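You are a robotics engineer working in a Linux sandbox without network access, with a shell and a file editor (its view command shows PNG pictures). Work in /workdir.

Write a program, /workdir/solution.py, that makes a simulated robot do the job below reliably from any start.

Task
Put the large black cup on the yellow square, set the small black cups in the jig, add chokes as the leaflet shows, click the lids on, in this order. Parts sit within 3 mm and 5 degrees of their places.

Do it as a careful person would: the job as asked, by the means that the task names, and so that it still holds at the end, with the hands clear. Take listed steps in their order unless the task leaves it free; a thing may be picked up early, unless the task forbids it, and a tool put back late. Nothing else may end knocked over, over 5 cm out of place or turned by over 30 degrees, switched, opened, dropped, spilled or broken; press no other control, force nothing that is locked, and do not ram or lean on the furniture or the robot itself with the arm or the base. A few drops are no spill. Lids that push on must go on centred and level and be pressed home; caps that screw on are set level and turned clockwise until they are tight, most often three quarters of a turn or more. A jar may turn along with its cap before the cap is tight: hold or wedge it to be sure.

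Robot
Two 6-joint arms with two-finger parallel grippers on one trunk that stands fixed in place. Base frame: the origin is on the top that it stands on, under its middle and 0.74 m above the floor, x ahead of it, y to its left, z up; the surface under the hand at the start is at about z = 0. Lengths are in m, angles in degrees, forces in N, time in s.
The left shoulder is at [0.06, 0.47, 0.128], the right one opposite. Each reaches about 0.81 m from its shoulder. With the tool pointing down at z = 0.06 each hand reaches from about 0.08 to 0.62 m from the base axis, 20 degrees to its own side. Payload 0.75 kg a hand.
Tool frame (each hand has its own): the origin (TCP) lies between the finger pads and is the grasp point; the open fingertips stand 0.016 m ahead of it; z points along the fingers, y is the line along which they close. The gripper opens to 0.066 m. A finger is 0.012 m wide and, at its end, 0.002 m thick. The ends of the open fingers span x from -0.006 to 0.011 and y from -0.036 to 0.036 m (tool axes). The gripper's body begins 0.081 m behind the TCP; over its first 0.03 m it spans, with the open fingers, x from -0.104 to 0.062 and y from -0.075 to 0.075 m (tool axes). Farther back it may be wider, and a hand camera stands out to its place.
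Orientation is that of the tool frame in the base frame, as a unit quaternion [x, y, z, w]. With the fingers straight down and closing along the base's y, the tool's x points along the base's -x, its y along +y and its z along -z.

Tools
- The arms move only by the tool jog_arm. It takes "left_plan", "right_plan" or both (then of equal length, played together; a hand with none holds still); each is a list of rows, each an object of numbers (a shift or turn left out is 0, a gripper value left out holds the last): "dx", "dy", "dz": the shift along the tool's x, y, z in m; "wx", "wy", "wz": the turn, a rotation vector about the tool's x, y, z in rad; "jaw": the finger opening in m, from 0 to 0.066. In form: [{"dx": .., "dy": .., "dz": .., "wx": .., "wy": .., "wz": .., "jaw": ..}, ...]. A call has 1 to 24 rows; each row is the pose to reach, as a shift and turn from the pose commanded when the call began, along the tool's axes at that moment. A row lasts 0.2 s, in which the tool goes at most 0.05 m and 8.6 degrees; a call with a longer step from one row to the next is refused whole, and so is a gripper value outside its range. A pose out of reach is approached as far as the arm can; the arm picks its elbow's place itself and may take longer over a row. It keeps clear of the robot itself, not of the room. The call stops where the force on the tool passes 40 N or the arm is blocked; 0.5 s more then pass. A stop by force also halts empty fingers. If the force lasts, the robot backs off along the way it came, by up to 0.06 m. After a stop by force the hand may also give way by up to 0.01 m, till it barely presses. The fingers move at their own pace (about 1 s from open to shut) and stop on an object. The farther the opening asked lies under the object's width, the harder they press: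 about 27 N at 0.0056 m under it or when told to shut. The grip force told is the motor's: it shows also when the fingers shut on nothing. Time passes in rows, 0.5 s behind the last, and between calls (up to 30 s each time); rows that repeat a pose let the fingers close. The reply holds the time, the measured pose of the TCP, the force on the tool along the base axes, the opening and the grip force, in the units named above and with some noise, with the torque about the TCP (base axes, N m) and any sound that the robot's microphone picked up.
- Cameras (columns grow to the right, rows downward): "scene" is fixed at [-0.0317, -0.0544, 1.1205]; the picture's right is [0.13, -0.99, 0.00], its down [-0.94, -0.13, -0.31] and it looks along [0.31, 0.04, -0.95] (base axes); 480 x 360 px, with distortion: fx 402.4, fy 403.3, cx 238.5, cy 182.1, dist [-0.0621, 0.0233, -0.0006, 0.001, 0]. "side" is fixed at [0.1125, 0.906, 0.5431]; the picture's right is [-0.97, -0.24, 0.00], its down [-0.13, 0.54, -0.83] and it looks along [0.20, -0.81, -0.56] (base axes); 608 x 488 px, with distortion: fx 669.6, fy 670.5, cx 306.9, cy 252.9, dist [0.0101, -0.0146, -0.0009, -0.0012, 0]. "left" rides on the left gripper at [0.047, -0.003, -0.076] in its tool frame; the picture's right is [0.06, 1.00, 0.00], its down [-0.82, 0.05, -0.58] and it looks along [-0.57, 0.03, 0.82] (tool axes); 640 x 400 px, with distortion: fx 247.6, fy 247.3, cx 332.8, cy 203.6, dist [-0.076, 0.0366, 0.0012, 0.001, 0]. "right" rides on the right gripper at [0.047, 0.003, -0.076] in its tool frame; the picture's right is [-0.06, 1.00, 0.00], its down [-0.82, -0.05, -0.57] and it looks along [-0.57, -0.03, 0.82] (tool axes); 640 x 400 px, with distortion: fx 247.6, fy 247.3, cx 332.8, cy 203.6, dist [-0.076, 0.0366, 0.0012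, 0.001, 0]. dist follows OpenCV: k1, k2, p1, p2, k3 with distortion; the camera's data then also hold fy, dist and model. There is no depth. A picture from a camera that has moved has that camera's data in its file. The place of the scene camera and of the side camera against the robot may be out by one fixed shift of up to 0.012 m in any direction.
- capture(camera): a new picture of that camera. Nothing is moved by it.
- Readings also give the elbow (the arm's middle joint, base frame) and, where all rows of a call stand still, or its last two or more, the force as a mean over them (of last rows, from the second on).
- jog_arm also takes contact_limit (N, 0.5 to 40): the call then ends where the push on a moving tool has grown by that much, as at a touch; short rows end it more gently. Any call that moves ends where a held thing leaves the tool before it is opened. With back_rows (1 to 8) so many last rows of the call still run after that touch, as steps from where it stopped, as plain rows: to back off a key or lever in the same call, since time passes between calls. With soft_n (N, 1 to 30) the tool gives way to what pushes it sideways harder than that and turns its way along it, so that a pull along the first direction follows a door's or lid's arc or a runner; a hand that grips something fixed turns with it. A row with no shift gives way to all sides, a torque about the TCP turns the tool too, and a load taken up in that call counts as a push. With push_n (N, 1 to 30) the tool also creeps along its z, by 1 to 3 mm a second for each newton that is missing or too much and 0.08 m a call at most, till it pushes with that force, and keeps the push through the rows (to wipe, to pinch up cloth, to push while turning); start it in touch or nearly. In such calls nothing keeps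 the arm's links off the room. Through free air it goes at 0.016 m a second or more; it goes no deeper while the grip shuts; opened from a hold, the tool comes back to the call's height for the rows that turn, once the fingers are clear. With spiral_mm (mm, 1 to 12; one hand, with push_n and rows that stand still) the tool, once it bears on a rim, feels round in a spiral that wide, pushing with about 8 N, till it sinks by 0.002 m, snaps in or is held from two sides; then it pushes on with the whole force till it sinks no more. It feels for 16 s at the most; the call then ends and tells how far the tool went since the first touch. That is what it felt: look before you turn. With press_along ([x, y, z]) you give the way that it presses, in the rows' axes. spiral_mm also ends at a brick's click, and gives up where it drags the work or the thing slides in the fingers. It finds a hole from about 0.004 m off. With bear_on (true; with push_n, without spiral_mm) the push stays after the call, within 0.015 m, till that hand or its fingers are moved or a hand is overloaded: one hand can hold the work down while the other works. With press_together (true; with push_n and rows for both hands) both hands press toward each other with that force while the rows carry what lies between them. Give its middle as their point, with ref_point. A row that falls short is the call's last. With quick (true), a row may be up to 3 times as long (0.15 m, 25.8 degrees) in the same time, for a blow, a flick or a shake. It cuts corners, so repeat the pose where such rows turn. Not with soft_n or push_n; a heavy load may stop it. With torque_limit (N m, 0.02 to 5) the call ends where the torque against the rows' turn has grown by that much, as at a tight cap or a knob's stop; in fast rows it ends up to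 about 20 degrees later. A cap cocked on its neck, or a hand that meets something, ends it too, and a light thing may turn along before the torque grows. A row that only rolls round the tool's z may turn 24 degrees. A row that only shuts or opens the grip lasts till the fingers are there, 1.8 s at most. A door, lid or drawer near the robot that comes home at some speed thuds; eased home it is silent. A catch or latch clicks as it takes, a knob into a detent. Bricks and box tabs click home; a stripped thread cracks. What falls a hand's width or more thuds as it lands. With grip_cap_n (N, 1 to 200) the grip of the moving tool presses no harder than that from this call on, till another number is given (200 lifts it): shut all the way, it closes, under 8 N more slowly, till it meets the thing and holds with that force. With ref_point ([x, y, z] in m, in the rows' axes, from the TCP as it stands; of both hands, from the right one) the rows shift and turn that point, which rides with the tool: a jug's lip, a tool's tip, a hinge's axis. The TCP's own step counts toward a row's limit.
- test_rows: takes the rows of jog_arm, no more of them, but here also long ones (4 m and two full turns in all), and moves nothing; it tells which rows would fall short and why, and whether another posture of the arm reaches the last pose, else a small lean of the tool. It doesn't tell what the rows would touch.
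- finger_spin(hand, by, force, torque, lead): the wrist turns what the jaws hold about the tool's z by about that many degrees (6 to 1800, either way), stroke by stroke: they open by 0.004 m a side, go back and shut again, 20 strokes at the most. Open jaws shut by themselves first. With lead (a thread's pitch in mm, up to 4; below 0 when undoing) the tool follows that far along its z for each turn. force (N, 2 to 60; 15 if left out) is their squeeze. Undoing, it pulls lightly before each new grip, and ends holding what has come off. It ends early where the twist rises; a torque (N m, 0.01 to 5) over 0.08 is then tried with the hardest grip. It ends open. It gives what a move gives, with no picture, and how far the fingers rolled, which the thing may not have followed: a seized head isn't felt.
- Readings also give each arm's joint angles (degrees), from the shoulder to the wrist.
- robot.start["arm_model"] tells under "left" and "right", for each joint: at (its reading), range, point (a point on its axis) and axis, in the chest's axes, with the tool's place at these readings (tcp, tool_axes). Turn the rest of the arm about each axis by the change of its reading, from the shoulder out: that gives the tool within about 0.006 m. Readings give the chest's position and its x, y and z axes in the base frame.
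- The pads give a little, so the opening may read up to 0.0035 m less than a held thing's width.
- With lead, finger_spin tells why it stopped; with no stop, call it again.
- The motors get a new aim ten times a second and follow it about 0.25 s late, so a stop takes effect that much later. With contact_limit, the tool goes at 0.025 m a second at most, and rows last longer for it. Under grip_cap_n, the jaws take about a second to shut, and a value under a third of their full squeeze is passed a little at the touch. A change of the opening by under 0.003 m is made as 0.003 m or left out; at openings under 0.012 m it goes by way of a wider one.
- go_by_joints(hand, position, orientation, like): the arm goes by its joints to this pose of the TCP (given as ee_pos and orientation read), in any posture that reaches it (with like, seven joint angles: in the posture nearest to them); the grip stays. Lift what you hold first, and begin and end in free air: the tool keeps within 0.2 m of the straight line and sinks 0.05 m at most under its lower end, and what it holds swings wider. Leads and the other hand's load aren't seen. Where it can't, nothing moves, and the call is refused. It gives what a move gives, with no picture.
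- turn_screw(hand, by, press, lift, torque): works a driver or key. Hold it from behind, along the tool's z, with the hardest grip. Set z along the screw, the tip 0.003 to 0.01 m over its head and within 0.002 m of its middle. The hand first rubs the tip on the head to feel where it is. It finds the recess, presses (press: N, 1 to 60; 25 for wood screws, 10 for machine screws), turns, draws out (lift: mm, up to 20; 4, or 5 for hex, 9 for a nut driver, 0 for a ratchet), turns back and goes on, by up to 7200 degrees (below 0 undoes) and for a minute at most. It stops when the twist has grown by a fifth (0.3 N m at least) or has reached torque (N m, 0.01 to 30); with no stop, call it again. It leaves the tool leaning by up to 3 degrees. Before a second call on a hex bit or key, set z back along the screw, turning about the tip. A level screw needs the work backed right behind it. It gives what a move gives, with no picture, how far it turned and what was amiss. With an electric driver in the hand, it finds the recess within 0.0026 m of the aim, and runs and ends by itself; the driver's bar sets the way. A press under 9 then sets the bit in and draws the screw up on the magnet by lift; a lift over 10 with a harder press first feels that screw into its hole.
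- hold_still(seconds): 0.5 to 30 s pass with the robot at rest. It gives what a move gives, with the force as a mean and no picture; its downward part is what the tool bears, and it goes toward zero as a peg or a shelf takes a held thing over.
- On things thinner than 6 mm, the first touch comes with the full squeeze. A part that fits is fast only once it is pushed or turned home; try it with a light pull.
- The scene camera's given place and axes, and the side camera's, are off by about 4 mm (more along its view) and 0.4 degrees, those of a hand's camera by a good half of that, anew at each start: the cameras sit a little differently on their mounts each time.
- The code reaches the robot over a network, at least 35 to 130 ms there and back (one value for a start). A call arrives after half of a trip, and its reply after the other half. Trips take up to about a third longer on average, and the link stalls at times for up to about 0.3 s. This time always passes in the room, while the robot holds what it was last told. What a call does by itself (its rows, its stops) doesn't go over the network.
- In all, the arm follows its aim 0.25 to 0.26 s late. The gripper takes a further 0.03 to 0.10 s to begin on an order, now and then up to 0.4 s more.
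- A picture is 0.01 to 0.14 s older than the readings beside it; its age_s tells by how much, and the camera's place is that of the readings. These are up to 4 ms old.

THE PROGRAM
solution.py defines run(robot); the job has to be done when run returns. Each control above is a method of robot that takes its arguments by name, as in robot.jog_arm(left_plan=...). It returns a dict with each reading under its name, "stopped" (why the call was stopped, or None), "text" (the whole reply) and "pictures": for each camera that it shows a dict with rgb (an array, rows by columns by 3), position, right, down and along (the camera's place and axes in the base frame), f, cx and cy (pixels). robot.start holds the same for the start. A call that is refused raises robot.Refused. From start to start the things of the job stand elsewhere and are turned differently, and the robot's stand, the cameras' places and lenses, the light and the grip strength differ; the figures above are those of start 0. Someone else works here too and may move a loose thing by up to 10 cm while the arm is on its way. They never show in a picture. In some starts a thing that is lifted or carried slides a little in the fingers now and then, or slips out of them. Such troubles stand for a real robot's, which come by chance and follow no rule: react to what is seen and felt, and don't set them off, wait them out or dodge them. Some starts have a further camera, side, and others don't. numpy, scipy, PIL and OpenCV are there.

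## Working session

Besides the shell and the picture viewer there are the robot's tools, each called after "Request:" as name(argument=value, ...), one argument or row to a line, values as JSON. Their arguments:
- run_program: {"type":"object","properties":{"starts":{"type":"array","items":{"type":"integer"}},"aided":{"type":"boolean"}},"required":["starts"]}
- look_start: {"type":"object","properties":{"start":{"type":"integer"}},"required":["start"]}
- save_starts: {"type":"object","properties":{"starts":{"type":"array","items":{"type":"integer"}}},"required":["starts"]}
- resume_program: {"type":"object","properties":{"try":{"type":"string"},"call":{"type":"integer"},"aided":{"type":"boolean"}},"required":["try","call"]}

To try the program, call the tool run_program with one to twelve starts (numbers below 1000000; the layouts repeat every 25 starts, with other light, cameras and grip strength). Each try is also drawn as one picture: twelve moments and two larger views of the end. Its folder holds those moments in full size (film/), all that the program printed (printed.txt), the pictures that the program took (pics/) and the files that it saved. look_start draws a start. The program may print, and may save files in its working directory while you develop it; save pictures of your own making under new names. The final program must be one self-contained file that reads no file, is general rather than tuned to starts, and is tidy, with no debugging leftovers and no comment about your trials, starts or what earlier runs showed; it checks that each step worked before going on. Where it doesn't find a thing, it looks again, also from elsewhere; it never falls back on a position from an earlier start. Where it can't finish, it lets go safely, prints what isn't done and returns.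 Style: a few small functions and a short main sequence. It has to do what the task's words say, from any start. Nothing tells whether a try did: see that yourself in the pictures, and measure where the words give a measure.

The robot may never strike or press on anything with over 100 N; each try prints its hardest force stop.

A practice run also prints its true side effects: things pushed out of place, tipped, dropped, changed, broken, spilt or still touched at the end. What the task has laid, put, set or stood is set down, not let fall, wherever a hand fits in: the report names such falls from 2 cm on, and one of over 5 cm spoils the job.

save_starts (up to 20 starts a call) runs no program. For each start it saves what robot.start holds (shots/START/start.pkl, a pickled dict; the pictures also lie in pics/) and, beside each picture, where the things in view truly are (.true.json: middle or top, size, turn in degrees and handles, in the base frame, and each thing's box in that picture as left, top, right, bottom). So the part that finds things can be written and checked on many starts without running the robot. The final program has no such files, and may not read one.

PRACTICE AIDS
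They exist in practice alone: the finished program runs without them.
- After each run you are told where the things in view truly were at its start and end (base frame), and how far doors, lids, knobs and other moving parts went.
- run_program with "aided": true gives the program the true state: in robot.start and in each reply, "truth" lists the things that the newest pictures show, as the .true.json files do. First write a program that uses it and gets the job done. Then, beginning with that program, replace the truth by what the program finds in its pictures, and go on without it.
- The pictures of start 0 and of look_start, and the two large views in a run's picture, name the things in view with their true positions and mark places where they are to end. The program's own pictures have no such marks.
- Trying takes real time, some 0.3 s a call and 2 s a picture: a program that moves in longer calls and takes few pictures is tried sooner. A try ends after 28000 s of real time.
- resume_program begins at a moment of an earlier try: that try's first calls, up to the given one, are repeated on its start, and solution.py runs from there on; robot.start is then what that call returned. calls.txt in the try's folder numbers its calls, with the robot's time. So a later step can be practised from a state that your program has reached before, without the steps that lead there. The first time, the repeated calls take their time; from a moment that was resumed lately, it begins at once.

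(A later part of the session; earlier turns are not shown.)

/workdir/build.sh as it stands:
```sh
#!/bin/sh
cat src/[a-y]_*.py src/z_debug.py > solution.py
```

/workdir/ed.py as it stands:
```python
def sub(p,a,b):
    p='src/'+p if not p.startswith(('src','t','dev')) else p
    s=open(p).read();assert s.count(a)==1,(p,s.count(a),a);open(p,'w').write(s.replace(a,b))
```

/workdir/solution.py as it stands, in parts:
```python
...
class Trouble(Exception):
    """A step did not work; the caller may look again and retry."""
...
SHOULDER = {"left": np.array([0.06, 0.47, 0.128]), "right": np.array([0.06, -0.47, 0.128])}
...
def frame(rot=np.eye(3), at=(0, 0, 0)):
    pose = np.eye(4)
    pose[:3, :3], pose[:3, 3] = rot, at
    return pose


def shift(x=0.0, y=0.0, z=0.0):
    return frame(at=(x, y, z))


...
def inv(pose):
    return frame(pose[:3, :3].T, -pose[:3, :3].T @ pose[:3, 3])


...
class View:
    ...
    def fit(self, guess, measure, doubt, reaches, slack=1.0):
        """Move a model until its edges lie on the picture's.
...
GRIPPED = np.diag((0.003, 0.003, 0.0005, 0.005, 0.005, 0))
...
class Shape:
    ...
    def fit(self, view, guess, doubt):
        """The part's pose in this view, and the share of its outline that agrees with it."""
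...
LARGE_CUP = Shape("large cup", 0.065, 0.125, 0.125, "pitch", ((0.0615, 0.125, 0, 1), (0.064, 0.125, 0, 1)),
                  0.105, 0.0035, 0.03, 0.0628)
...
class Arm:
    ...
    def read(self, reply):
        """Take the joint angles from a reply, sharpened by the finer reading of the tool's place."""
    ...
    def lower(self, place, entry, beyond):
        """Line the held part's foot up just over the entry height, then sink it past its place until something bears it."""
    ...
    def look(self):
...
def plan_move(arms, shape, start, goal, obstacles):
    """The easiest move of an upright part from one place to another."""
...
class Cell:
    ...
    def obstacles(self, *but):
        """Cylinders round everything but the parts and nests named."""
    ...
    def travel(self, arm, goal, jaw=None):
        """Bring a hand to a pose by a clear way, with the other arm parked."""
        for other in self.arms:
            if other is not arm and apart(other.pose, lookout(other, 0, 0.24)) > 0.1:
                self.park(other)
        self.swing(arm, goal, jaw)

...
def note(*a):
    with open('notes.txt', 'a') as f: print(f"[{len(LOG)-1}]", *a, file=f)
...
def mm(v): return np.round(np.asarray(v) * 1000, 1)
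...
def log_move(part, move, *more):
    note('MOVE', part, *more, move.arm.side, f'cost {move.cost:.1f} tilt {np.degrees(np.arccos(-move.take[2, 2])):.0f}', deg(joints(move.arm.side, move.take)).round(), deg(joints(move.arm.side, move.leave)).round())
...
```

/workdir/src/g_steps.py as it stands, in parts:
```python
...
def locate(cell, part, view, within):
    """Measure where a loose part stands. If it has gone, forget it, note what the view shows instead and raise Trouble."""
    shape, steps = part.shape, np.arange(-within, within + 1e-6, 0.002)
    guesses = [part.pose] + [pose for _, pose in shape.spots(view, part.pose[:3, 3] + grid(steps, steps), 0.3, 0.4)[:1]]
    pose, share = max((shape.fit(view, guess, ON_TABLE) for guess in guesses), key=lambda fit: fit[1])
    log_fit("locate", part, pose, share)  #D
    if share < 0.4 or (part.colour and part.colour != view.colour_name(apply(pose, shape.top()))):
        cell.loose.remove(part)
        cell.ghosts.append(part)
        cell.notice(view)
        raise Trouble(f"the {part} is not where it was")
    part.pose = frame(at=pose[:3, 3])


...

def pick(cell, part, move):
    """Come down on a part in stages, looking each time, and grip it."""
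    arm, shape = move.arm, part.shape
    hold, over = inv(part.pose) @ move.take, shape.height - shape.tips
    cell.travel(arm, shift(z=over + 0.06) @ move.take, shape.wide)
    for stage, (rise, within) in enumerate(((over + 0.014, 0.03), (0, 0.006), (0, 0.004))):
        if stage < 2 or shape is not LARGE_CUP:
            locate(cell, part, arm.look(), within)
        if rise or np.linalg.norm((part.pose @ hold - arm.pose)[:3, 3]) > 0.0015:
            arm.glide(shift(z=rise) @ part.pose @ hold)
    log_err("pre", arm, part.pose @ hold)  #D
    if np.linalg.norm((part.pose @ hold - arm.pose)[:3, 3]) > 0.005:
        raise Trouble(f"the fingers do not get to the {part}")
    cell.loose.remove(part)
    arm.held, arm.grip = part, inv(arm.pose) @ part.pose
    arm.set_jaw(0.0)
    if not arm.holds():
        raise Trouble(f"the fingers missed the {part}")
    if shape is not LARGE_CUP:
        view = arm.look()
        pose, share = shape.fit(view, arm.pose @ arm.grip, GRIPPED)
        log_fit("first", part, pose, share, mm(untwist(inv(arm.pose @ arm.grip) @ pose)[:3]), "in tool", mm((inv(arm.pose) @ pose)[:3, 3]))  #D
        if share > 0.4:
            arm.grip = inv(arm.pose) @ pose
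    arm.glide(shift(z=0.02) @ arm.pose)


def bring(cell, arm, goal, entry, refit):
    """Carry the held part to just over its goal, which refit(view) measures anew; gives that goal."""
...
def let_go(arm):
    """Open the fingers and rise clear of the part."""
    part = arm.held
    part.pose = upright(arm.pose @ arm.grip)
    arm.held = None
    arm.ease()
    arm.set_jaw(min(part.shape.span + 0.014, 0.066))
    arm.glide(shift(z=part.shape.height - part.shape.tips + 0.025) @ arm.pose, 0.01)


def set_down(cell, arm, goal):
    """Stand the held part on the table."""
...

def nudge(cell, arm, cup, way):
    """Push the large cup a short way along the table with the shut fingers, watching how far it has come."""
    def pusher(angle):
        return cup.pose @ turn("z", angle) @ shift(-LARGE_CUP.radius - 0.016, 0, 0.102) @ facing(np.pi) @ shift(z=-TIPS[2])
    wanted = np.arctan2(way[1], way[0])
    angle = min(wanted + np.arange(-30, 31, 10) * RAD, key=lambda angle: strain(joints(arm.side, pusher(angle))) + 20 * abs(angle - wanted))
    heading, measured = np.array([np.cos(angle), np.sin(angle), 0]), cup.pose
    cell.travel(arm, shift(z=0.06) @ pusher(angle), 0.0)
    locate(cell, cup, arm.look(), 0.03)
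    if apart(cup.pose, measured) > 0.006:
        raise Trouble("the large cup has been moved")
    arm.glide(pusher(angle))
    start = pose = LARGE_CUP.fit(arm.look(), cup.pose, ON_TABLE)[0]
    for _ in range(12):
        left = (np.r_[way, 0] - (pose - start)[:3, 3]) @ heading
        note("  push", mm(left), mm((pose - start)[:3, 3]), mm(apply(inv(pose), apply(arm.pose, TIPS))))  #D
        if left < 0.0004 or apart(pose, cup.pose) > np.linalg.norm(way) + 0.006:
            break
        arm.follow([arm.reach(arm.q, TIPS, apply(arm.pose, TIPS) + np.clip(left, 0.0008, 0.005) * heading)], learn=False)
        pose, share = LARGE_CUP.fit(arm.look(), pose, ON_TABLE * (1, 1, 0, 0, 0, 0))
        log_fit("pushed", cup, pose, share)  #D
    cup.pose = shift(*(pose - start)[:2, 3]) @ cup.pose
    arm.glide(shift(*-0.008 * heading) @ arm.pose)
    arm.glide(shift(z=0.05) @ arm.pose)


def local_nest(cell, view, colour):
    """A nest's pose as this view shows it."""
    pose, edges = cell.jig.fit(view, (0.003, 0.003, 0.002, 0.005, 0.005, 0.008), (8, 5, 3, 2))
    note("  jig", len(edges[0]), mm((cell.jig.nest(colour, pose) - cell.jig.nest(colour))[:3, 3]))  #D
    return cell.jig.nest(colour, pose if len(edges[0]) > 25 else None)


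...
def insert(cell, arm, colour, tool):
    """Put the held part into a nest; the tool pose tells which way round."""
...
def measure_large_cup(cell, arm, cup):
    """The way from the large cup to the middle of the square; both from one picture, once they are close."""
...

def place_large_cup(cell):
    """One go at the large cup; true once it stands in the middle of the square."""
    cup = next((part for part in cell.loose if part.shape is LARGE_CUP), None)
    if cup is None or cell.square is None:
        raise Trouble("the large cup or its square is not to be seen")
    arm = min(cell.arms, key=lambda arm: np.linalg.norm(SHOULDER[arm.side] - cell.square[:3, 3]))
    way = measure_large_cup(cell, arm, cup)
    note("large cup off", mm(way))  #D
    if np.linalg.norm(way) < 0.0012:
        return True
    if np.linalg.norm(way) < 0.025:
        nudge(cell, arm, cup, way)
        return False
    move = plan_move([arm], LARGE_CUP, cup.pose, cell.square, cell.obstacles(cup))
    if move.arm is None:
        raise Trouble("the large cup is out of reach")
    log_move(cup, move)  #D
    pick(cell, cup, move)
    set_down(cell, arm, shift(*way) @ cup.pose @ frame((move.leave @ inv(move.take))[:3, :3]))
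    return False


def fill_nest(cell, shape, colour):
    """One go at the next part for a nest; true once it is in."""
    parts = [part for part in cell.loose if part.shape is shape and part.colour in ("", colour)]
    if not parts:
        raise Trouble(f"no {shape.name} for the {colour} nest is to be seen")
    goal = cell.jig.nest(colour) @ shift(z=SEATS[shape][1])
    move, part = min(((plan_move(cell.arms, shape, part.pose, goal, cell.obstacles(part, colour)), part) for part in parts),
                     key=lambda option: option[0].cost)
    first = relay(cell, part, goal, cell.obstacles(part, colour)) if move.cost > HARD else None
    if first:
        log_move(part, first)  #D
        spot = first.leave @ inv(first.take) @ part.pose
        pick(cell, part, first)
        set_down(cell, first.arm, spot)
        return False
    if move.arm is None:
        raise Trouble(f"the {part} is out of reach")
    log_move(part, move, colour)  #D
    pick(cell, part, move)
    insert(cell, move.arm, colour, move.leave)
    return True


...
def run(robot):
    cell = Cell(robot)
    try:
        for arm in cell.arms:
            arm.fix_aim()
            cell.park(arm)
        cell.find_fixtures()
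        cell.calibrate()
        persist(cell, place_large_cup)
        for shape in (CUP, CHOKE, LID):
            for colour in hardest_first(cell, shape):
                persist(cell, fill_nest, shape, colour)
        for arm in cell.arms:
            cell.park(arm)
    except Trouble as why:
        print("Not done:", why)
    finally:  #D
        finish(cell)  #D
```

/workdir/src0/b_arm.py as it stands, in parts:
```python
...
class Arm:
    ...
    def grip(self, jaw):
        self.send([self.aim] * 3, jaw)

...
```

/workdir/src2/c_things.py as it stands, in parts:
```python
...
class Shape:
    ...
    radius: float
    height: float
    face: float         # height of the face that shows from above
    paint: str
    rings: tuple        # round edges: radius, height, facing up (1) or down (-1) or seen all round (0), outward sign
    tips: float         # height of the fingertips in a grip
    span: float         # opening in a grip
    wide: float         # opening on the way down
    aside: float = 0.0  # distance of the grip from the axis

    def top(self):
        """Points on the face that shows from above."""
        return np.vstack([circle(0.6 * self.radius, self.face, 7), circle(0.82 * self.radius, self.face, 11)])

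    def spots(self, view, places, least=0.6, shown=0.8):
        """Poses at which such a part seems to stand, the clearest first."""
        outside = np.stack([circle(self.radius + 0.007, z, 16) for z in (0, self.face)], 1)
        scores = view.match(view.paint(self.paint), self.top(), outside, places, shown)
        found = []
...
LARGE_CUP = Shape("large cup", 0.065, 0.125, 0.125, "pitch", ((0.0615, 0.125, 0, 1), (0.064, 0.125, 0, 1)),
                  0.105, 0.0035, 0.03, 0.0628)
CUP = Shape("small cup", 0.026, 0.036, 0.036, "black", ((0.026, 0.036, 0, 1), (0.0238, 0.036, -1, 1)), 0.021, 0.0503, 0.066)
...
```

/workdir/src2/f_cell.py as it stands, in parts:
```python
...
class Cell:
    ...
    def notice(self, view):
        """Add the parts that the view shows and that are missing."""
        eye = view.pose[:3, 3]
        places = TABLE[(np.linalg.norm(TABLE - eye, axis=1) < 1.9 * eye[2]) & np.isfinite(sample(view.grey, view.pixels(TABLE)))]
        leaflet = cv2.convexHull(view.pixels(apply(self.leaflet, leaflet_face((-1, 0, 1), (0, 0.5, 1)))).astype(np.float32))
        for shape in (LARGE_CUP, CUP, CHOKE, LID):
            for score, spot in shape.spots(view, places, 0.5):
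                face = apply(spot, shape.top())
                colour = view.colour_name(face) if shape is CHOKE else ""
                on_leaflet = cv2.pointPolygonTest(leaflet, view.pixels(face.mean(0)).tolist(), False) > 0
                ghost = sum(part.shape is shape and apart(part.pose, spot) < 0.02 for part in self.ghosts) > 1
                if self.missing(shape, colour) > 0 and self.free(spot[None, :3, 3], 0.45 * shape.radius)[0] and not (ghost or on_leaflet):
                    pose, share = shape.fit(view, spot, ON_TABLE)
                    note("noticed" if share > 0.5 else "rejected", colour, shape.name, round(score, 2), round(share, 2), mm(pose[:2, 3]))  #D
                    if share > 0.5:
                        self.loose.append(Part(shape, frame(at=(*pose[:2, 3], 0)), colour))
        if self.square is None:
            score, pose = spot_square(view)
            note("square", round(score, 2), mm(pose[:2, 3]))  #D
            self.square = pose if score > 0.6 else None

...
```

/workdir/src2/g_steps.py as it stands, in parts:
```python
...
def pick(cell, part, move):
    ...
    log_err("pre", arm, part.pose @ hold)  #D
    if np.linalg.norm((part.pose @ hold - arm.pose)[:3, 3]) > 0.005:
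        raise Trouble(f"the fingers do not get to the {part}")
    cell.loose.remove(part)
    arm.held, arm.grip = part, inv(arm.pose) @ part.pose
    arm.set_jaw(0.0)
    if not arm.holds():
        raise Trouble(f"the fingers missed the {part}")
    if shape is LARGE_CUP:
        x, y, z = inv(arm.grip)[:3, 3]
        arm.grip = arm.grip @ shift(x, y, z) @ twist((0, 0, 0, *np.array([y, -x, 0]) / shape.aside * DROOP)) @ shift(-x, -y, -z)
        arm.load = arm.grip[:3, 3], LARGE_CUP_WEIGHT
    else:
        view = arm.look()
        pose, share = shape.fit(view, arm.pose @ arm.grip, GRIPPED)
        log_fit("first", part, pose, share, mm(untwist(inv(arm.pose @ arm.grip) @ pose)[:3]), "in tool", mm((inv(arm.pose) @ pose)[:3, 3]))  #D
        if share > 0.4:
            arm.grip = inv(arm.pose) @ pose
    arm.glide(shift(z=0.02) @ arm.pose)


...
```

```bash
cd /workdir; python - <<'EOF'
from ed import sub
sub('c_things.py','''    aside: float = 0.0  # distance of the grip from the axis
''','''    aside: float = 0.0  # distance of the grip from the axis
    sure: float = 0.5   # the share of its outline that confirms it
''')
sub('c_things.py','''0.105, 0.0035, 0.03, 0.0628)''','''0.105, 0.0035, 0.03, 0.0628, 0.38)''')
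sub('f_cell.py','''"noticed" if share > 0.5 else''','''"noticed" if share > shape.sure else''')
sub('f_cell.py','''                    if share > 0.5:''','''                    if share > shape.sure:''')
sub('g_steps.py','''    if share < 0.4 or (part.colour''','''    if share < 0.8 * shape.sure or (part.colour''')
EOF
./build.sh; sed -i 's/^        for shape in (CUP, CHOKE, LID):/        for shape in ():/' solution.py; python -c "import solution"
```

```text
(no output)
```

Request:
run_program(
  starts=[3,7],
  aided=true,
)

```text
start 3: the program ran to its end; ended at 310 s after 207 calls; force stops 0; side effects: none; picture: runs/018_start3/film.png
truly, at the start (base frame, m): large black cup middle [0.636, -0.009, 0.063], turned 175.0 degrees; yellow square top [0.396, -0.23, 0.0], turned -90.0 degrees; small black cup middle [0.444, 0.241, 0.018], turned 34.0 degrees; red choke middle [0.287, 0.417, 0.011], turned -163.0 degrees; small black cup middle [0.225, 0.273, 0.018], turned -61.0 degrees; blue choke middle [0.443, 0.376, 0.011], turned 173.0 degrees; small black cup middle [0.341, 0.28, 0.018], turned -100.0 degrees; yellow choke middle [0.156, 0.614, 0.011], turned -121.0 degrees; small black cup middle [0.059, 0.199, 0.018], turned -136.0 degrees; green choke middle [0.406, 0.561, 0.011], turned 109.0 degrees; cream lid middle [0.508, -0.145, 0.012], turned -144.0 degrees; cream lid middle [0.403, -0.084, 0.012], turned -136.0 degrees; cream lid middle [0.28, -0.152, 0.012], turned 125.0 degrees; cream lid middle [0.148, -0.196, 0.012], turned 130.0 degrees; leaflet middle [0.61, 0.365, 0.133], turned -89.0 degrees; masking tape middle [0.606, -0.32, 0.013], turned -90.0 degrees
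truly, at the end (base frame, m): large black cup middle [0.397, -0.23, 0.063], turned -81.0 degrees; yellow square top [0.396, -0.23, 0.0], turned -90.0 degrees; small black cup middle [0.444, 0.241, 0.018], turned 34.0 degrees; red choke middle [0.287, 0.417, 0.011], turned -163.0 degrees; small black cup middle [0.225, 0.273, 0.018], turned -61.0 degrees; blue choke middle [0.443, 0.376, 0.011], turned 173.0 degrees; small black cup middle [0.341, 0.28, 0.018], turned -100.0 degrees; yellow choke middle [0.156, 0.614, 0.011], turned -121.0 degrees; small black cup middle [0.059, 0.199, 0.018], turned -136.0 degrees; green choke middle [0.406, 0.561, 0.011], turned 109.0 degrees; cream lid middle [0.508, -0.145, 0.012], turned -144.0 degrees; cream lid middle [0.403, -0.084, 0.012], turned -136.0 degrees; cream lid middle [0.28, -0.152, 0.012], turned 125.0 degrees; cream lid middle [0.148, -0.196, 0.012], turned 130.0 degrees; leaflet middle [0.61, 0.365, 0.133], turned -89.0 degrees; masking tape middle [0.606, -0.32, 0.013], turned -90.0 degrees

start 7: the program ran to its end; ended at 357 s after 295 calls; force stops 0; side effects: none; picture: runs/018_start7/film.png
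truly, at the start (base frame, m): large black cup middle [0.519, -0.081, 0.063], turned 61.0 degrees; yellow square top [0.396, -0.28, 0.0], turned -90.0 degrees; small black cup middle [0.216, 0.328, 0.018], turned -30.0 degrees; red choke middle [0.314, 0.253, 0.011], turned -86.0 degrees; small black cup middle [0.42, 0.257, 0.018], turned 33.0 degrees; blue choke middle [0.115, 0.283, 0.011], turned 101.0 degrees; small black cup middle [0.305, 0.34, 0.018], turned -103.0 degrees; yellow choke middle [0.435, 0.399, 0.011], turned -19.0 degrees; small black cup middle [0.213, -0.12, 0.018], turned -76.0 degrees; green choke middle [0.429, 0.079, 0.011], turned 63.0 degrees; cream lid middle [0.126, 0.03, 0.012], turned -93.0 degrees; cream lid middle [0.167, -0.304, 0.012], turned -10.0 degrees; cream lid middle [0.265, -0.337, 0.012], turned -179.0 degrees; cream lid middle [0.317, -0.123, 0.012], turned 149.0 degrees; masking tape middle [0.606, -0.37, 0.013], turned -90.0 degrees; leaflet middle [0.606, 0.335, 0.133], turned -96.0 degrees
truly, at the end (base frame, m): large black cup middle [0.395, -0.28, 0.063], turned 8.0 degrees; yellow square top [0.396, -0.28, 0.0], turned -90.0 degrees; small black cup middle [0.216, 0.328, 0.018], turned -30.0 degrees; red choke middle [0.314, 0.253, 0.011], turned -86.0 degrees; small black cup middle [0.42, 0.257, 0.018], turned 33.0 degrees; blue choke middle [0.115, 0.283, 0.011], turned 101.0 degrees; small black cup middle [0.305, 0.34, 0.018], turned -103.0 degrees; yellow choke middle [0.435, 0.399, 0.011], turned -19.0 degrees; small black cup middle [0.213, -0.12, 0.018], turned -76.0 degrees; green choke middle [0.429, 0.079, 0.011], turned 63.0 degrees; cream lid middle [0.126, 0.03, 0.012], turned -93.0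 degrees; cream lid middle [0.167, -0.304, 0.012], turned -10.0 degrees; cream lid middle [0.265, -0.337, 0.012], turned -179.0 degrees; cream lid middle [0.317, -0.123, 0.012], turned 149.0 degrees; masking tape middle [0.606, -0.37, 0.013], turned -90.0 degrees; leaflet middle [0.606, 0.335, 0.133], turned -96.0 degrees
Not done: it does not come to rest in its place
```

```bash
cd /workdir; for s in 3 7; do sed -n '/line up/,$p' runs/018_start$s/notes.txt | grep -v step | sed -E 's/ +/ /g' | cut -c1-150 | head -44; echo; done
```

```text
[50] line up [ 3.3 -1.2 32. ]
[52] grip large cup [ 395.5 -231.7 14.4] 0.21 kept 0.00 [-1.2 -0.6 -1.3] [-0.4 0.8] | vs truth [ 5. -5.3 2.9] tilt 4
[52] line up [ 1.6 -1.5 11.9]
[66] square 69 [ 397. -229.4 3.1]
[66] locate large cup [ 387.3 -218.6 2.3] 0.55 | vs truth [0.2 1.3 1.8] tilt 0
[66] large cup off [ 9.7 -10.8]
[69] locate large cup [ 389.5 -216.6 3.6] 0.38 | vs truth [2.4 3.4 3.1] tilt 0
[71] push 14.5 [0. 0. 0.] [-52.7 60.5 103.2]
[73] pushed large cup [ 389.9 -218.9 1.9] 0.44 | vs truth [2.8 1.1 1.4] tilt 0
[73] push 14.3 [ 0.2 -0.1 -0. ] [-50.6 56.9 101.9]
[75] pushed large cup [ 389.9 -218.8 1.9] 0.45 | vs truth [2.9 1.2 1.4] tilt 0
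[75] push 14.3 [ 0.2 -0. 0. ] [-49.2 54.3 101.8]
[77] pushed large cup [ 389.9 -219.3 1.9] 0.45 | vs truth [2.9 0.7 1.4] tilt 1
[77] push 14.0 [ 0.3 -0.5 -0. ] [-49.4 53.1 101.3]
[79] pushed large cup [ 392. -218.3 1.9] 0.21 | vs truth [3. 3.7 0.4] tilt 2
[79] push 13.3 [2.3 0.5 0. ] [-48.9 49.3 101.4]
[81] pushed large cup [ 392.1 -221.2 1.9] 0.18 | vs truth [ 2.1 1.8 -0.6] tilt 3
[81] push 11.0 [ 2.5 -2.4 -0. ] [-46.7 49.4 101.7]
[83] pushed large cup [ 393. -222.5 1.9] 0.27 | vs truth [ 2. 2.5 -1.6] tilt 4
[83] push 9.5 [ 3.4 -3.7 -0. ] [-46.2 47.3 101. ]
[85] pushed large cup [ 394.1 -222.9 1.9] 0.23 | vs truth [ 1.1 2.1 -2.6] tilt 6
[85] push 8.4 [ 4.5 -4.1 -0. ] [-45. 45.6 101.1]
[87] pushed large cup [ 396.5 -224.5 1.9] 0.16 | vs truth [ 1.5 1.5 -3.6] tilt 7
[87] push 5.7 [ 6.8 -5.7 -0. ] [-45.9 44.2 99.6]
[89] pushed large cup [ 400.4 -225.7 1.9] 0.25 | vs truth [ 4.4 2.2 -4.6] tilt 9
[89] push 2.1 [10.8 -6.9 -0. ] [-48.1 42.8 98.7]
[91] pushed large cup [ 400.5 -226. 1.9] 0.22 | vs truth [ 3.5 2. -4.6] tilt 9
[91] push 1.9 [10.9 -7.2 -0. ] [-48.1 42.8 98.6]
[93] pushed large cup [ 403.2 -224.9 1.9] 0.21 | vs truth [ 6.2 3.1 -4.6] tilt 9
[93] push 0.9 [13.6 -6.1 -0. ] [-50.7 41.6 98.4]
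[95] pushed large cup [ 403. -225.5 1.9] 0.18 | vs truth [ 6. 2.5 -4.6] tilt 9
[100] square 69 [ 396.9 -229.7 3.1]
[100] locate large cup [ 389.4 -220.9 2.3] 0.54 | vs truth [0.3 1. 1.8] tilt 0
[100] large cup off [ 7.5 -8.8]
[103] locate large cup [ 391.7 -221. 2.4] 0.50 | vs truth [2.7 1. 1.9] tilt 0
[105] push 11.6 [0. 0. 0.] [-49.7 58.6 102.6]
[107] pushed large cup [ 392. -221.2 2. ] 0.50 | vs truth [2.9 0.8 1.5] tilt 0
[107] push 11.4 [ 0.1 -0.2 -0. ] [-48.2 55.8 101.9]
[109] pushed large cup [ 393. -222.3 2. ] 0.35 | vs truth [3. 0.7 0.5] tilt 1
[109] push 9.9 [ 1.2 -1.3 -0. ] [-48. 53.9 102. ]
[111] pushed large cup [ 394.3 -224.2 2. ] 0.36 | vs truth [3.3 0.8 0.5] tilt 2
[111] push 7.5 [ 2.5 -3.2 -0. ] [-48.2 52.7 102. ]
[113] pushed large cup [ 393.6 -224.5 2. ] 0.28 | vs truth [ 1.6 2.5 -0.5] tilt 3
[113] push 7.8 [ 1.8 -3.5 -0. ] [-45.9 49.7 102.3]

[51] line up [-1.3 0.7 31.8]
[53] grip large cup [ 399.4 -280.1 12.4] 0.29 kept 0.21 [-0. -0. -1.3] [-0.2 -0.1] | vs truth [ 6.9 -2.6 5.9] tilt 3
[53] line up [-0.9 -0.8 11.1]
[67] square 73 [ 398.9 -279.7 3.3]
[67] locate large cup [ 396.1 -273.6 1.9] 0.54 | vs truth [3.1 1.3 1.4] tilt 0
[67] large cup off [ 2.7 -6.1]
[70] locate large cup [ 398.4 -272.8 2.9] 0.46 | vs truth [5.4 2.2 2.4] tilt 0
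[72] push 6.7 [0. 0. 0.] [-32.6 70. 101. ]
[74] pushed large cup [ 398. -273. 2.] 0.49 | vs truth [5. 2. 1.5] tilt 0
[74] push 6.4 [-0.1 -0.4 0. ] [-31. 65.6 100. ]
[76] pushed large cup [ 398.8 -273.6 2. ] 0.34 | vs truth [4.8 2.4 0.5] tilt 1
[76] push 5.5 [ 0.7 -1. -0. ] [-30.8 63.7 100.2]
[78] pushed large cup [ 400.3 -274.8 2. ] 0.22 | vs truth [ 5.3 3.2 -0.5] tilt 3
[78] push 3.8 [ 2.2 -2.2 -0. ] [-30.3 61.6 100.4]
[80] pushed large cup [ 401.5 -276.2 2. ] 0.20 | vs truth [ 6.5 2.8 -1.5] tilt 4
[80] push 2.1 [ 3.4 -3.6 -0. ] [-30.3 59.9 100.5]
[82] pushed large cup [ 400.3 -274.8 2. ] 0.16 | vs truth [ 4.3 5.2 -1.5] tilt 4
[82] push 3.8 [ 2.2 -2.2 -0. ] [-28. 57.3 100.5]
[84] pushed large cup [ 401.1 -275.8 2. ] 0.15 | vs truth [ 4.2 5.2 -2.5] tilt 6
[84] push 2.5 [ 3.1 -3.2 -0. ] [-27.3 55.4 100.6]
[86] pushed large cup [ 403.2 -277.5 2. ] 0.17 | vs truth [ 5.2 4.5 -3.5] tilt 7
[86] push 0.1 [ 5.1 -4.9 -0. ] [-28. 55.4 100.5]
[91] square 73 [ 398.9 -279.7 3.4]
[91] locate large cup [ 396.9 -274.6 2.4] 0.51 | vs truth [3. 1.4 1.9] tilt 0
[91] large cup off [ 2. -5.1]
[94] locate large cup [ 399.2 -273.9 2.7] 0.50 | vs truth [5.2 2.1 2.2] tilt 0
[96] push 5.5 [0. 0. 0.] [-27.7 71.4 102.7]
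[98] pushed large cup [ 400.2 -271.6 2.2] 0.36 | vs truth [6.2 4.4 1.7] tilt 0
[98] push 6.9 [ 0.9 1.8 -0. ] [-27.7 65.3 101.1]
[100] pushed large cup [ 399.3 -275.4 2.2] 0.50 | vs truth [5.3 1.6 1.7] tilt 0
[100] push 3.6 [ 0.1 -2. -0. ] [-27.1 66.9 101.3]
[102] pushed large cup [ 399.5 -276. 2.2] 0.50 | vs truth [4.6 1. 1.7] tilt 0
[102] push 3.0 [ 0.3 -2.5 -0. ] [-26.8 66.9 101.3]
[104] pushed large cup [ 399.7 -276. 2.2] 0.50 | vs truth [4.7 2. 1.7] tilt 0
[104] push 2.9 [ 0.4 -2.6 -0. ] [-26.8 66.7 101.6]
[106] pushed large cup [ 399.7 -276.1 2.2] 0.47 | vs truth [4.7 1.9 1.7] tilt 0
[106] push 2.8 [ 0.4 -2.7 -0. ] [-27. 66.5 101.6]
[108] pushed large cup [ 399.9 -276.5 2.2] 0.50 | vs truth [5. 1.5 1.7] tilt 0
[108] push 2.4 [ 0.7 -3.1 -0. ] [-27. 66.4 101.6]
[110] pushed large cup [ 400. -276.7 2.2] 0.50 | vs truth [5. 2.3 1.7] tilt 0
[110] push 2.2 [ 0.7 -3.3 -0. ] [-27. 66.4 101.6]
[112] pushed large cup [ 400. -276.7 2.2] 0.50 | vs truth [5. 2.3 1.7] tilt 0
[112] push 2.1 [ 0.7 -3.3 -0. ] [-27. 66.4 101.6]
[114] pushed large cup [ 400. -276.9 2.2] 0.50 | vs truth [5. 2.1 1.7] tilt 0
```

```bash
cd /workdir; python - <<'EOF'
from ed import sub
s=open('src/g_steps.py').read()
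a=s.index('def nudge(');b=s.index('def local_nest(');s=s[:a]+s[b:]
a=s.index('def place_large_cup(');b=s.index('def fill_nest(')
s=s[:a]+'''def place_large_cup(cell):
    """One go at the large cup; true once it stands in the middle of the square.

    It hangs askew from its rim, so it is set down anew by one and the same grip, allowing for how far off it landed.
    """
    cup = next((part for part in cell.loose if part.shape is LARGE_CUP), None)
    if cup is None or cell.square is None:
        raise Trouble("the large cup or its square is not to be seen")
    arm = min(cell.arms, key=lambda arm: np.linalg.norm(SHOULDER[arm.side] - cell.square[:3, 3]))
    way = measure_large_cup(cell, arm, cup)
    note("large cup off", mm(way))  #D
    move = plan_move([arm], LARGE_CUP, cup.pose, cell.square, cell.obstacles(cup))
    if move.arm is None:
        raise Trouble("the large cup is out of reach")
    log_move(cup, move)  #D
    if np.linalg.norm(way) > 0.04:
        carry(cell, cup, move)
        return False
    hold, left_at = inv(cup.pose) @ move.take, cup.pose
    for tolerance in np.linspace(0.0012, 0.003, 7):
        if np.linalg.norm(way) < tolerance * TEST:
            return True
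        pick(cell, arm, cup, hold)
        set_down(cell, arm, shift(*way) @ left_at)
        left_at, way = cup.pose, measure_large_cup(cell, arm, cup)
        note("large cup off", mm(way), "landed", mm((inv(left_at @ hold) @ shift(*-way) @ cell.square)[:2, 3] - inv(hold)[:2, 3]), mm((cup.pose - left_at)[:2, 3]), mm(inv(hold)[:2, 3]))  #D
    return True


TEST = 0


'''+s[b:]
open('src/g_steps.py','w').write(s)
sub('g_steps.py','''def pick(cell, part, move):
    """Come down on a part in stages, looking each time, and grip it."""
    arm, shape = move.arm, part.shape
    hold, over = inv(part.pose) @ move.take, shape.height - shape.tips
    cell.travel(arm, shift(z=over + 0.06) @ move.take, shape.wide)''','''def pick(cell, arm, part, hold):
    """Come down on a part in stages, looking each time, and grip it; hold is the tool's pose in the part's frame."""
    shape, over = part.shape, part.shape.height - part.shape.tips
    cell.travel(arm, shift(z=over + 0.06) @ part.pose @ hold, shape.wide)''')
sub('g_steps.py','''    arm.held, arm.grip = part, inv(arm.pose) @ part.pose
''','''    arm.held, arm.grip = part, inv(hold) if shape is LARGE_CUP else inv(arm.pose) @ part.pose
''')
sub('g_steps.py','''def local_nest(''','''def carry(cell, part, move):
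    """Move a part from one place on the table to another."""
    hold = inv(part.pose) @ move.take
    pick(cell, move.arm, part, hold)
    set_down(cell, move.arm, move.leave @ inv(hold))


def local_nest(''')
sub('g_steps.py','''        spot = first.leave @ inv(first.take) @ part.pose
        pick(cell, part, first)
        set_down(cell, first.arm, spot)
''','''        carry(cell, part, first)
''')
sub('g_steps.py','''    pick(cell, part, move)
    insert(''','''    pick(cell, move.arm, part, inv(part.pose) @ move.take)
    insert(''')
EOF
./build.sh; sed -i 's/^        for shape in (CUP, CHOKE, LID):/        for shape in ():/' solution.py; python -c "import solution"
```

```text
(no output)
```

Request:
run_program(
  starts=[3,7],
  aided=true,
)

```text
start 3: the program ran to its end; ended at 374 s after 247 calls; force stops 0; side effects: none; picture: runs/019_start3/film.png
truly, at the start (base frame, m): large black cup middle [0.636, -0.009, 0.063], turned 175.0 degrees; yellow square top [0.396, -0.23, 0.0], turned -90.0 degrees; small black cup middle [0.444, 0.241, 0.018], turned 34.0 degrees; red choke middle [0.287, 0.417, 0.011], turned -163.0 degrees; small black cup middle [0.225, 0.273, 0.018], turned -61.0 degrees; blue choke middle [0.443, 0.376, 0.011], turned 173.0 degrees; small black cup middle [0.341, 0.28, 0.018], turned -100.0 degrees; yellow choke middle [0.156, 0.614, 0.011], turned -121.0 degrees; small black cup middle [0.059, 0.199, 0.018], turned -136.0 degrees; green choke middle [0.406, 0.561, 0.011], turned 109.0 degrees; cream lid middle [0.508, -0.145, 0.012], turned -144.0 degrees; cream lid middle [0.403, -0.084, 0.012], turned -136.0 degrees; cream lid middle [0.28, -0.152, 0.012], turned 125.0 degrees; cream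 lid middle [0.148, -0.196, 0.012], turned 130.0 degrees; leaflet middle [0.61, 0.365, 0.133], turned -89.0 degrees; masking tape middle [0.606, -0.32, 0.013], turned -90.0 degrees
truly, at the end (base frame, m): large black cup middle [0.395, -0.227, 0.063], turned 77.0 degrees; yellow square top [0.396, -0.23, 0.0], turned -90.0 degrees; small black cup middle [0.444, 0.241, 0.018], turned 34.0 degrees; red choke middle [0.287, 0.417, 0.011], turned -163.0 degrees; small black cup middle [0.225, 0.273, 0.018], turned -61.0 degrees; blue choke middle [0.443, 0.376, 0.011], turned 173.0 degrees; small black cup middle [0.341, 0.28, 0.018], turned -100.0 degrees; yellow choke middle [0.156, 0.614, 0.011], turned -121.0 degrees; small black cup middle [0.059, 0.199, 0.018], turned -136.0 degrees; green choke middle [0.406, 0.561, 0.011], turned 109.0 degrees; cream lid middle [0.508, -0.145, 0.012], turned -144.0 degrees; cream lid middle [0.403, -0.084, 0.012], turned -136.0 degrees; cream lid middle [0.28, -0.152, 0.012], turned 125.0 degrees; cream lid middle [0.148, -0.196, 0.012], turned 130.0 degrees; leaflet middle [0.61, 0.365, 0.133], turned -89.0 degrees; masking tape middle [0.606, -0.32, 0.013], turned -90.0 degrees

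start 7: the program ran to its end; ended at 340 s after 249 calls; force stops 0; side effects: none; picture: runs/019_start7/film.png
truly, at the start (base frame, m): large black cup middle [0.519, -0.081, 0.063], turned 61.0 degrees; yellow square top [0.396, -0.28, 0.0], turned -90.0 degrees; small black cup middle [0.216, 0.328, 0.018], turned -30.0 degrees; red choke middle [0.314, 0.253, 0.011], turned -86.0 degrees; small black cup middle [0.42, 0.257, 0.018], turned 33.0 degrees; blue choke middle [0.115, 0.283, 0.011], turned 101.0 degrees; small black cup middle [0.305, 0.34, 0.018], turned -103.0 degrees; yellow choke middle [0.435, 0.399, 0.011], turned -19.0 degrees; small black cup middle [0.213, -0.12, 0.018], turned -76.0 degrees; green choke middle [0.429, 0.079, 0.011], turned 63.0 degrees; cream lid middle [0.126, 0.03, 0.012], turned -93.0 degrees; cream lid middle [0.167, -0.304, 0.012], turned -10.0 degrees; cream lid middle [0.265, -0.337, 0.012], turned -179.0 degrees; cream lid middle [0.317, -0.123, 0.012], turned 149.0 degrees; masking tape middle [0.606, -0.37, 0.013], turned -90.0 degrees; leaflet middle [0.606, 0.335, 0.133], turned -96.0 degrees
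truly, at the end (base frame, m): large black cup middle [0.399, -0.283, 0.063], turned 5.0 degrees; yellow square top [0.396, -0.28, 0.0], turned -90.0 degrees; small black cup middle [0.216, 0.328, 0.018], turned -30.0 degrees; red choke middle [0.314, 0.253, 0.011], turned -86.0 degrees; small black cup middle [0.42, 0.257, 0.018], turned 33.0 degrees; blue choke middle [0.115, 0.283, 0.011], turned 101.0 degrees; small black cup middle [0.305, 0.34, 0.018], turned -103.0 degrees; yellow choke middle [0.435, 0.399, 0.011], turned -19.0 degrees; small black cup middle [0.213, -0.12, 0.018], turned -76.0 degrees; green choke middle [0.429, 0.079, 0.011], turned 63.0 degrees; cream lid middle [0.126, 0.03, 0.012], turned -93.0 degrees; cream lid middle [0.167, -0.304, 0.012], turned -10.0 degrees; cream lid middle [0.265, -0.337, 0.012], turned -179.0 degrees; cream lid middle [0.317, -0.123, 0.012], turned 149.0 degrees; leaflet middle [0.606, 0.335, 0.133], turned -96.0 degrees; masking tape middle [0.606, -0.37, 0.013], turned -90.0 degrees
```

```bash
cd /workdir; for s in 3 7; do grep -E "cup off|TROUB|MOVE|pre " runs/019_start$s/notes.txt | sed -E 's/ +/ /g' | cut -c1-150 | head -44; echo; done
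```

```text
[40] large cup off [-243.5 -222.8]
[40] MOVE large cup right cost 12.1 tilt 55 [ 40. 64. 30. 20. 33. -24.] [ 54. 46. 64. -51. 92. 117.]
[46] pre [1.7 0.7 0.5]
[69] large cup off [-1.7 5.8]
[69] MOVE large cup right cost 0.0 tilt 0 [43. 23. 84. 0. 73. -6.] [44. 23. 84. 0. 73. -6.]
[74] pre [ 0.2 -0.3 1.2]
[94] large cup off [ 3.5 -5.6] landed [-1.1 2.4] [-1.1 2.4] [ 4. -62.8]
[99] pre [ 0.6 -0.9 -0.7]
[119] large cup off [ 0.7 -4.4] landed [-3.3 2.6] [0.2 4.2] [ 4. -62.8]
[124] pre [-0.1 -0.1 0.6]
[145] large cup off [3.3 0.4] landed [0.9 2.3] [-2.3 0.8] [ 4. -62.8]
[150] pre [-0.5 -0.4 0.8]
[170] large cup off [ 1.6 -1.8] landed [2.9 2.4] [-3.7 -0.6] [ 4. -62.8]
[175] pre [-0.1 -0.2 -0.8]
[195] large cup off [-0.1 -3.9] landed [1.1 2.3] [-2.5 0.7] [ 4. -62.8]
[200] pre [-0.8 0.7 0.7]
[218] large cup off [ 1.9 -3.2] landed [1.8 2.3] [-2.9 0.1] [ 4. -62.8]
[223] pre [-0.4 -0.5 0.8]
[242] large cup off [ 2.1 -3.1] landed [1.5 1.8] [-2.4 0. ] [ 4. -62.8]

[41] large cup off [-124.7 -197.1]
[41] MOVE large cup right cost 1.5 tilt 10 [ 40. 50. 40. 9. 84. -60.] [38. 13. 98. 1. 59. -7.]
[47] pre [-0.4 0.6 2. ]
[67] large cup off [ 3.5 -3.7]
[67] MOVE large cup right cost 0.0 tilt 0 [21. 18. 90. -0. 71. 6.] [20. 19. 90. -0. 71. 6.]
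[72] pre [ 0.4 -0.2 0.1]
[93] large cup off [-1.5 2.8] landed [ 1.1 -0.5] [-1. -0.8] [ 4. 62.8]
[98] pre [ 0.4 -0.4 -0.1]
[118] large cup off [-2.2 1.5] landed [ 0.5 -0.1] [-0.4 -0.2] [ 4. 62.8]
[124] pre [-0.3 0.1 -0.1]
[144] large cup off [-1. 2.1] landed [ 0.8 -0.9] [-0.5 -1.1] [ 4. 62.8]
[149] pre [-0.1 -0.6 1.3]
[170] large cup off [-3.5 3.3] landed [-0.7 0.1] [0.6 0.3] [ 4. 62.8]
[175] pre [ 0.4 0.2 -0.5]
[195] large cup off [-0.8 2.4] landed [0. 0.2] [-0.1 0.2] [ 4. 62.8]
[200] pre [ 0.9 -0.4 0.3]
[221] large cup off [-2.1 2.3] landed [-0.7 -1.1] [ 1. -0.8] [ 4. 62.8]
[226] pre [ 0.4 0. -0.7]
[244] large cup off [-2.8 2.6] landed [ 0.6 -0.2] [-0.6 -0.3] [ 4. 62.8]
```

```bash
cd /workdir; sed -n '/^\[74\]/,/^\[170\]/p' runs/019_start3/notes.txt | grep -E "step|cup off|grip" | sed -E 's/ +/ /g' | cut -c1-140; sed -n '/^\[93\]/,/^\[118\]/p' runs/019_start7/notes.txt | grep -E "step|cup off|grip" | sed -E 's/ +/ /g' | cut -c1-140
```

```text
[78] grip large cup [ 398.1 -232.6 32.2] 0.21 kept 0.21 [ 0.2 0.5 -1.4] [-0.1 0.1] | vs truth [ 2.2 -3. 2.7] tilt 2
[80] grip large cup [ 397.5 -229.5 14.6] 0.38 kept 0.25 [-2. -2. -2.6] [-1.5 1.3] | vs truth [ 2.6 -2.5 3. ] tilt 3
[82] step 8.0 [-0.4 0.6 7.3]
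[83] step 5.0 [ 1.9 -1.7 5.3]
[84] step 5.0 [-0.1 -0. 4.6]
[85] step 2.0 [0.1 0.8 3.1]
[86] step -0.5 [-2.1 1.6 1.2]
[87] step -3.0 [-1.9 2.6 0.2]
[88] step -5.5 [-2.9 3.7 -1.6]
[89] step -8.0 [-2.6 3.3 -1.4]
[94] large cup off [ 3.5 -5.6] landed [-1.1 2.4] [-1.1 2.4] [ 4. -62.8]
[103] grip large cup [ 398.4 -234.2 30.5] 0.21 kept 0.21 [-2. -2.2 -0.1] [-1.4 1.1] | vs truth [ 1.8 -3.9 4. ] tilt 2
[105] grip large cup [ 398.8 -232.7 12.5] 0.33 kept 0.21 [ 2.6 3. -2. ] [ 0.8 -0.8] | vs truth [ 1.9 -4.3 5. ] tilt 2
[107] step 8.0 [0.5 0.7 8.2]
[108] step 5.0 [-0.3 0.9 5.6]
[109] step 5.0 [-0.4 1.1 5.4]
[110] step 5.0 [-0.6 1.3 5.1]
[111] step 5.0 [-1. 0.6 4.9]
[112] step 2.0 [-1. 2. 3.6]
[113] step -0.5 [-1.4 2.9 2.6]
[114] step -3.0 [-1.5 2.6 2.6]
[119] large cup off [ 0.7 -4.4] landed [-3.3 2.6] [0.2 4.2] [ 4. -62.8]
[128] grip large cup [ 397.1 -234. 30.5] 0.33 kept 0.04 [ 1.5 1.9 -3.2] [ 1. -0.9] | vs truth [ 3.4 -2.1 3. ] tilt 3
[130] grip large cup [ 397.3 -234.2 12.1] 0.38 kept 0.00 [ 1.5 1.6 -3.4] [ 0.9 -0.9] | vs truth [ 4.5 -1.8 2.6] tilt 3
[132] step 8.0 [-0.1 1.6 8.2]
[133] step 5.0 [-1.3 0.8 4.8]
[134] step 5.0 [-1.2 0.9 4.8]
[135] step 5.0 [-0. -1.2 4.3]
[136] step 5.0 [ 0.6 -0.5 4.6]
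[137] step 2.0 [-1. 1.6 2.7]
[138] step -0.5 [-0.7 2.1 2.1]
[139] step -3.0 [-1.4 2.9 1. ]
[140] step -5.5 [-1.1 3. 0.9]
[145] large cup off [3.3 0.4] landed [0.9 2.3] [-2.3 0.8] [ 4. -62.8]
[154] grip large cup [ 400.6 -231.2 31.7] 0.25 kept 0.04 [-0.6 -0.7 -0.1] [ 0.1 -0.1] | vs truth [ 4.6 -0.9 4.2] tilt 2
[156] grip large cup [ 400.1 -231. 11.2] 0.33 kept 0.00 [ 1.4 1.7 -0.8] [ 1.1 -0.9] | vs truth [ 5.3 -0.7 3.7] tilt 3
[158] step 8.0 [-1.9 0.3 7.7]
[159] step 5.0 [0.2 1.7 6.2]
[160] step 5.0 [ 1.4 -0.7 5.5]
[161] step 5.0 [ 0.8 -0.6 5.2]
[162] step 5.0 [ 0.5 -0.5 5. ]
[163] step 2.0 [0.6 0.5 4. ]
[164] step -0.5 [0.7 1.6 3.2]
[165] step -3.0 [-0.4 2.9 1.7]
[93] large cup off [-1.5 2.8] landed [ 1.1 -0.5] [-1. -0.8] [ 4. 62.8]
[102] grip large cup [ 401.7 -279.8 30.8] 0.25 kept 0.00 [-2.1 -0.6 -0.3] [-0.4 1.5] | vs truth [2.8 2.4 4.3] tilt 2
[104] grip large cup [ 400.5 -279.3 9.7] 0.21 kept 0.00 [-3.3 -0.8 -0.1] [-0.5 2. ] | vs truth [2.7 2.6 4.2] tilt 2
[106] step 8.0 [1. 0.9 8.8]
[107] step 5.0 [ 0.3 -0.6 6.3]
[108] step 5.0 [ 0.5 -1.1 5.9]
[109] step 5.0 [ 0.5 -1.2 5.6]
[110] step 5.0 [ 0.3 -2.5 4.7]
[111] step 2.0 [ 1.4 -0.2 4.4]
[112] step -0.5 [ 1.3 -2.2 2.2]
[113] step -3.0 [ 1.5 -1.7 2.4]
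```

```bash
cd /workdir; python - <<'EOF'
from ed import sub
sub('g_steps.py','''    hold, left_at = inv(cup.pose) @ move.take, cup.pose
    for tolerance in np.linspace(0.0012, 0.003, 7):
        if np.linalg.norm(way) < tolerance * TEST:
            return True
        pick(cell, arm, cup, hold)
        set_down(cell, arm, shift(*way) @ left_at)
        left_at, way = cup.pose, measure_large_cup(cell, arm, cup)
        note("large cup off", mm(way), "landed", mm((inv(left_at @ hold) @ shift(*-way) @ cell.square)[:2, 3] - inv(hold)[:2, 3]), mm((cup.pose - left_at)[:2, 3]), mm(inv(hold)[:2, 3]))  #D
    return True
''','''    hold, goal = inv(cup.pose) @ move.take, cup.pose
    for go in range(7):
        if np.linalg.norm(way) < (0.0014 + 0.0002 * go) * TEST:
            return True
        goal = shift(*way * (1 if go < 2 else 0.6)) @ goal
        pick(cell, arm, cup, hold)
        set_down(cell, arm, goal)
        way = measure_large_cup(cell, arm, cup)
        note("large cup off", mm(way), "landed", mm((cup.pose - goal)[:2, 3]), mm(inv(hold)[:2, 3]))  #D
    return True
''')
sub('g_steps.py','''    arm.held, arm.grip = part, inv(hold) if shape is LARGE_CUP else inv(arm.pose) @ part.pose
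''','''    arm.held, arm.grip = part, inv(arm.pose) @ part.pose
''')
sub('g_steps.py','''    if shape is not LARGE_CUP:
        view = arm.look()
        pose, share = shape.fit(view, arm.pose @ arm.grip, GRIPPED)
''','''    if shape is LARGE_CUP:
        arm.grip = inv(hold)
        arm.grip[1, 3] *= 0.93      # held by its rim, its foot swings toward the fingers
    else:
        pose, share = shape.fit(arm.look(), arm.pose @ arm.grip, GRIPPED)
''')
sub('g_steps.py','''    part = arm.held
    bring(cell, arm, goal, 0.002, lambda view: goal)
    arm.lower(goal[:3, 3], 0.002, 0.02)
''','''    part = arm.held
    entry = 0.002 + 0.08 * part.shape.aside
    bring(cell, arm, goal, entry, lambda view: goal)
    arm.lower(goal[:3, 3], entry, 0.02)
''')
EOF
./build.sh; sed -i 's/^        for shape in (CUP, CHOKE, LID):/        for shape in ():/' solution.py; python -c "import solution"
```

```text
(no output)
```

Request:
run_program(
  starts=[3,8],
  aided=true,
)

```text
start 3: the program ran to its end; ended at 394 s after 266 calls; force stops 0; side effects: none; picture: runs/020_start3/film.png
truly, at the start (base frame, m): large black cup middle [0.636, -0.009, 0.063], turned 175.0 degrees; yellow square top [0.396, -0.23, 0.0], turned -90.0 degrees; small black cup middle [0.444, 0.241, 0.018], turned 34.0 degrees; red choke middle [0.287, 0.417, 0.011], turned -163.0 degrees; small black cup middle [0.225, 0.273, 0.018], turned -61.0 degrees; blue choke middle [0.443, 0.376, 0.011], turned 173.0 degrees; small black cup middle [0.341, 0.28, 0.018], turned -100.0 degrees; yellow choke middle [0.156, 0.614, 0.011], turned -121.0 degrees; small black cup middle [0.059, 0.199, 0.018], turned -136.0 degrees; green choke middle [0.406, 0.561, 0.011], turned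 109.0 degrees; cream lid middle [0.508, -0.145, 0.012], turned -144.0 degrees; cream lid middle [0.403, -0.084, 0.012], turned -136.0 degrees; cream lid middle [0.28, -0.152, 0.012], turned 125.0 degrees; cream lid middle [0.148, -0.196, 0.012], turned 130.0 degrees; leaflet middle [0.61, 0.365, 0.133], turned -89.0 degrees; masking tape middle [0.606, -0.32, 0.013], turned -90.0 degrees
truly, at the end (base frame, m): large black cup middle [0.398, -0.229, 0.063], turned 59.0 degrees; yellow square top [0.396, -0.23, 0.0], turned -90.0 degrees; small black cup middle [0.444, 0.241, 0.018], turned 34.0 degrees; red choke middle [0.287, 0.417, 0.011], turned -163.0 degrees; small black cup middle [0.225, 0.273, 0.018], turned -61.0 degrees; blue choke middle [0.443, 0.376, 0.011], turned 173.0 degrees; small black cup middle [0.341, 0.28, 0.018], turned -100.0 degrees; yellow choke middle [0.156, 0.614, 0.011], turned -121.0 degrees; small black cup middle [0.059, 0.199, 0.018], turned -136.0 degrees; green choke middle [0.406, 0.561, 0.011], turned 109.0 degrees; cream lid middle [0.508, -0.145, 0.012], turned -144.0 degrees; cream lid middle [0.403, -0.084, 0.012], turned -136.0 degrees; cream lid middle [0.28, -0.152, 0.012], turned 125.0 degrees; cream lid middle [0.148, -0.196, 0.012], turned 130.0 degrees; leaflet middle [0.61, 0.365, 0.133], turned -89.0 degrees; masking tape middle [0.606, -0.32, 0.013], turned -90.0 degrees

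start 8: the program ran to its end; ended at 372 s after 268 calls; force stops 0; side effects: none; picture: runs/020_start8/film.png
truly, at the start (base frame, m): large black cup middle [0.606, -0.11, 0.063], turned -110.0 degrees; yellow square top [0.396, -0.33, 0.0], turned -90.0 degrees; small black cup middle [0.376, 0.373, 0.018], turned 68.0 degrees; red choke middle [0.414, 0.232, 0.011], turned -94.0 degrees; small black cup middle [0.127, 0.212, 0.018], turned 82.0 degrees; blue choke middle [0.232, 0.172, 0.011], turned -161.0 degrees; small black cup middle [0.33, 0.18, 0.018], turned -78.0 degrees; yellow choke middle [0.293, 0.281, 0.011], turned -118.0 degrees; small black cup middle [0.077, 0.118, 0.018], turned 8.0 degrees; green choke middle [0.246, 0.532, 0.011], turned 9.0 degrees; cream lid middle [0.251, -0.171, 0.012], turned 44.0 degrees; cream lid middle [0.422, 0.159, 0.012], turned 77.0 degrees; cream lid middle [0.209, -0.287, 0.012], turned 18.0 degrees; cream lid middle [0.366, -0.152, 0.012], turned 101.0 degrees; leaflet middle [0.571, 0.23, 0.133], turned -89.0 degrees
truly, at the end (base frame, m): large black cup middle [0.397, -0.33, 0.063], turned -128.0 degrees; yellow square top [0.396, -0.33, 0.0], turned -90.0 degrees; small black cup middle [0.376, 0.373, 0.018], turned 68.0 degrees; red choke middle [0.414, 0.232, 0.011], turned -94.0 degrees; small black cup middle [0.127, 0.212, 0.018], turned 82.0 degrees; blue choke middle [0.232, 0.172, 0.011], turned -161.0 degrees; small black cup middle [0.33, 0.18, 0.018], turned -78.0 degrees; yellow choke middle [0.293, 0.281, 0.011], turned -118.0 degrees; small black cup middle [0.077, 0.118, 0.018], turned 8.0 degrees; green choke middle [0.246, 0.532, 0.011], turned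 9.0 degrees; cream lid middle [0.251, -0.171, 0.012], turned 44.0 degrees; cream lid middle [0.422, 0.159, 0.012], turned 77.0 degrees; cream lid middle [0.209, -0.287, 0.012], turned 18.0 degrees; cream lid middle [0.366, -0.152, 0.012], turned 101.0 degrees; masking tape middle [0.606, -0.42, 0.013], turned -90.0 degrees; leaflet middle [0.571, 0.23, 0.133], turned -89.0 degrees
```

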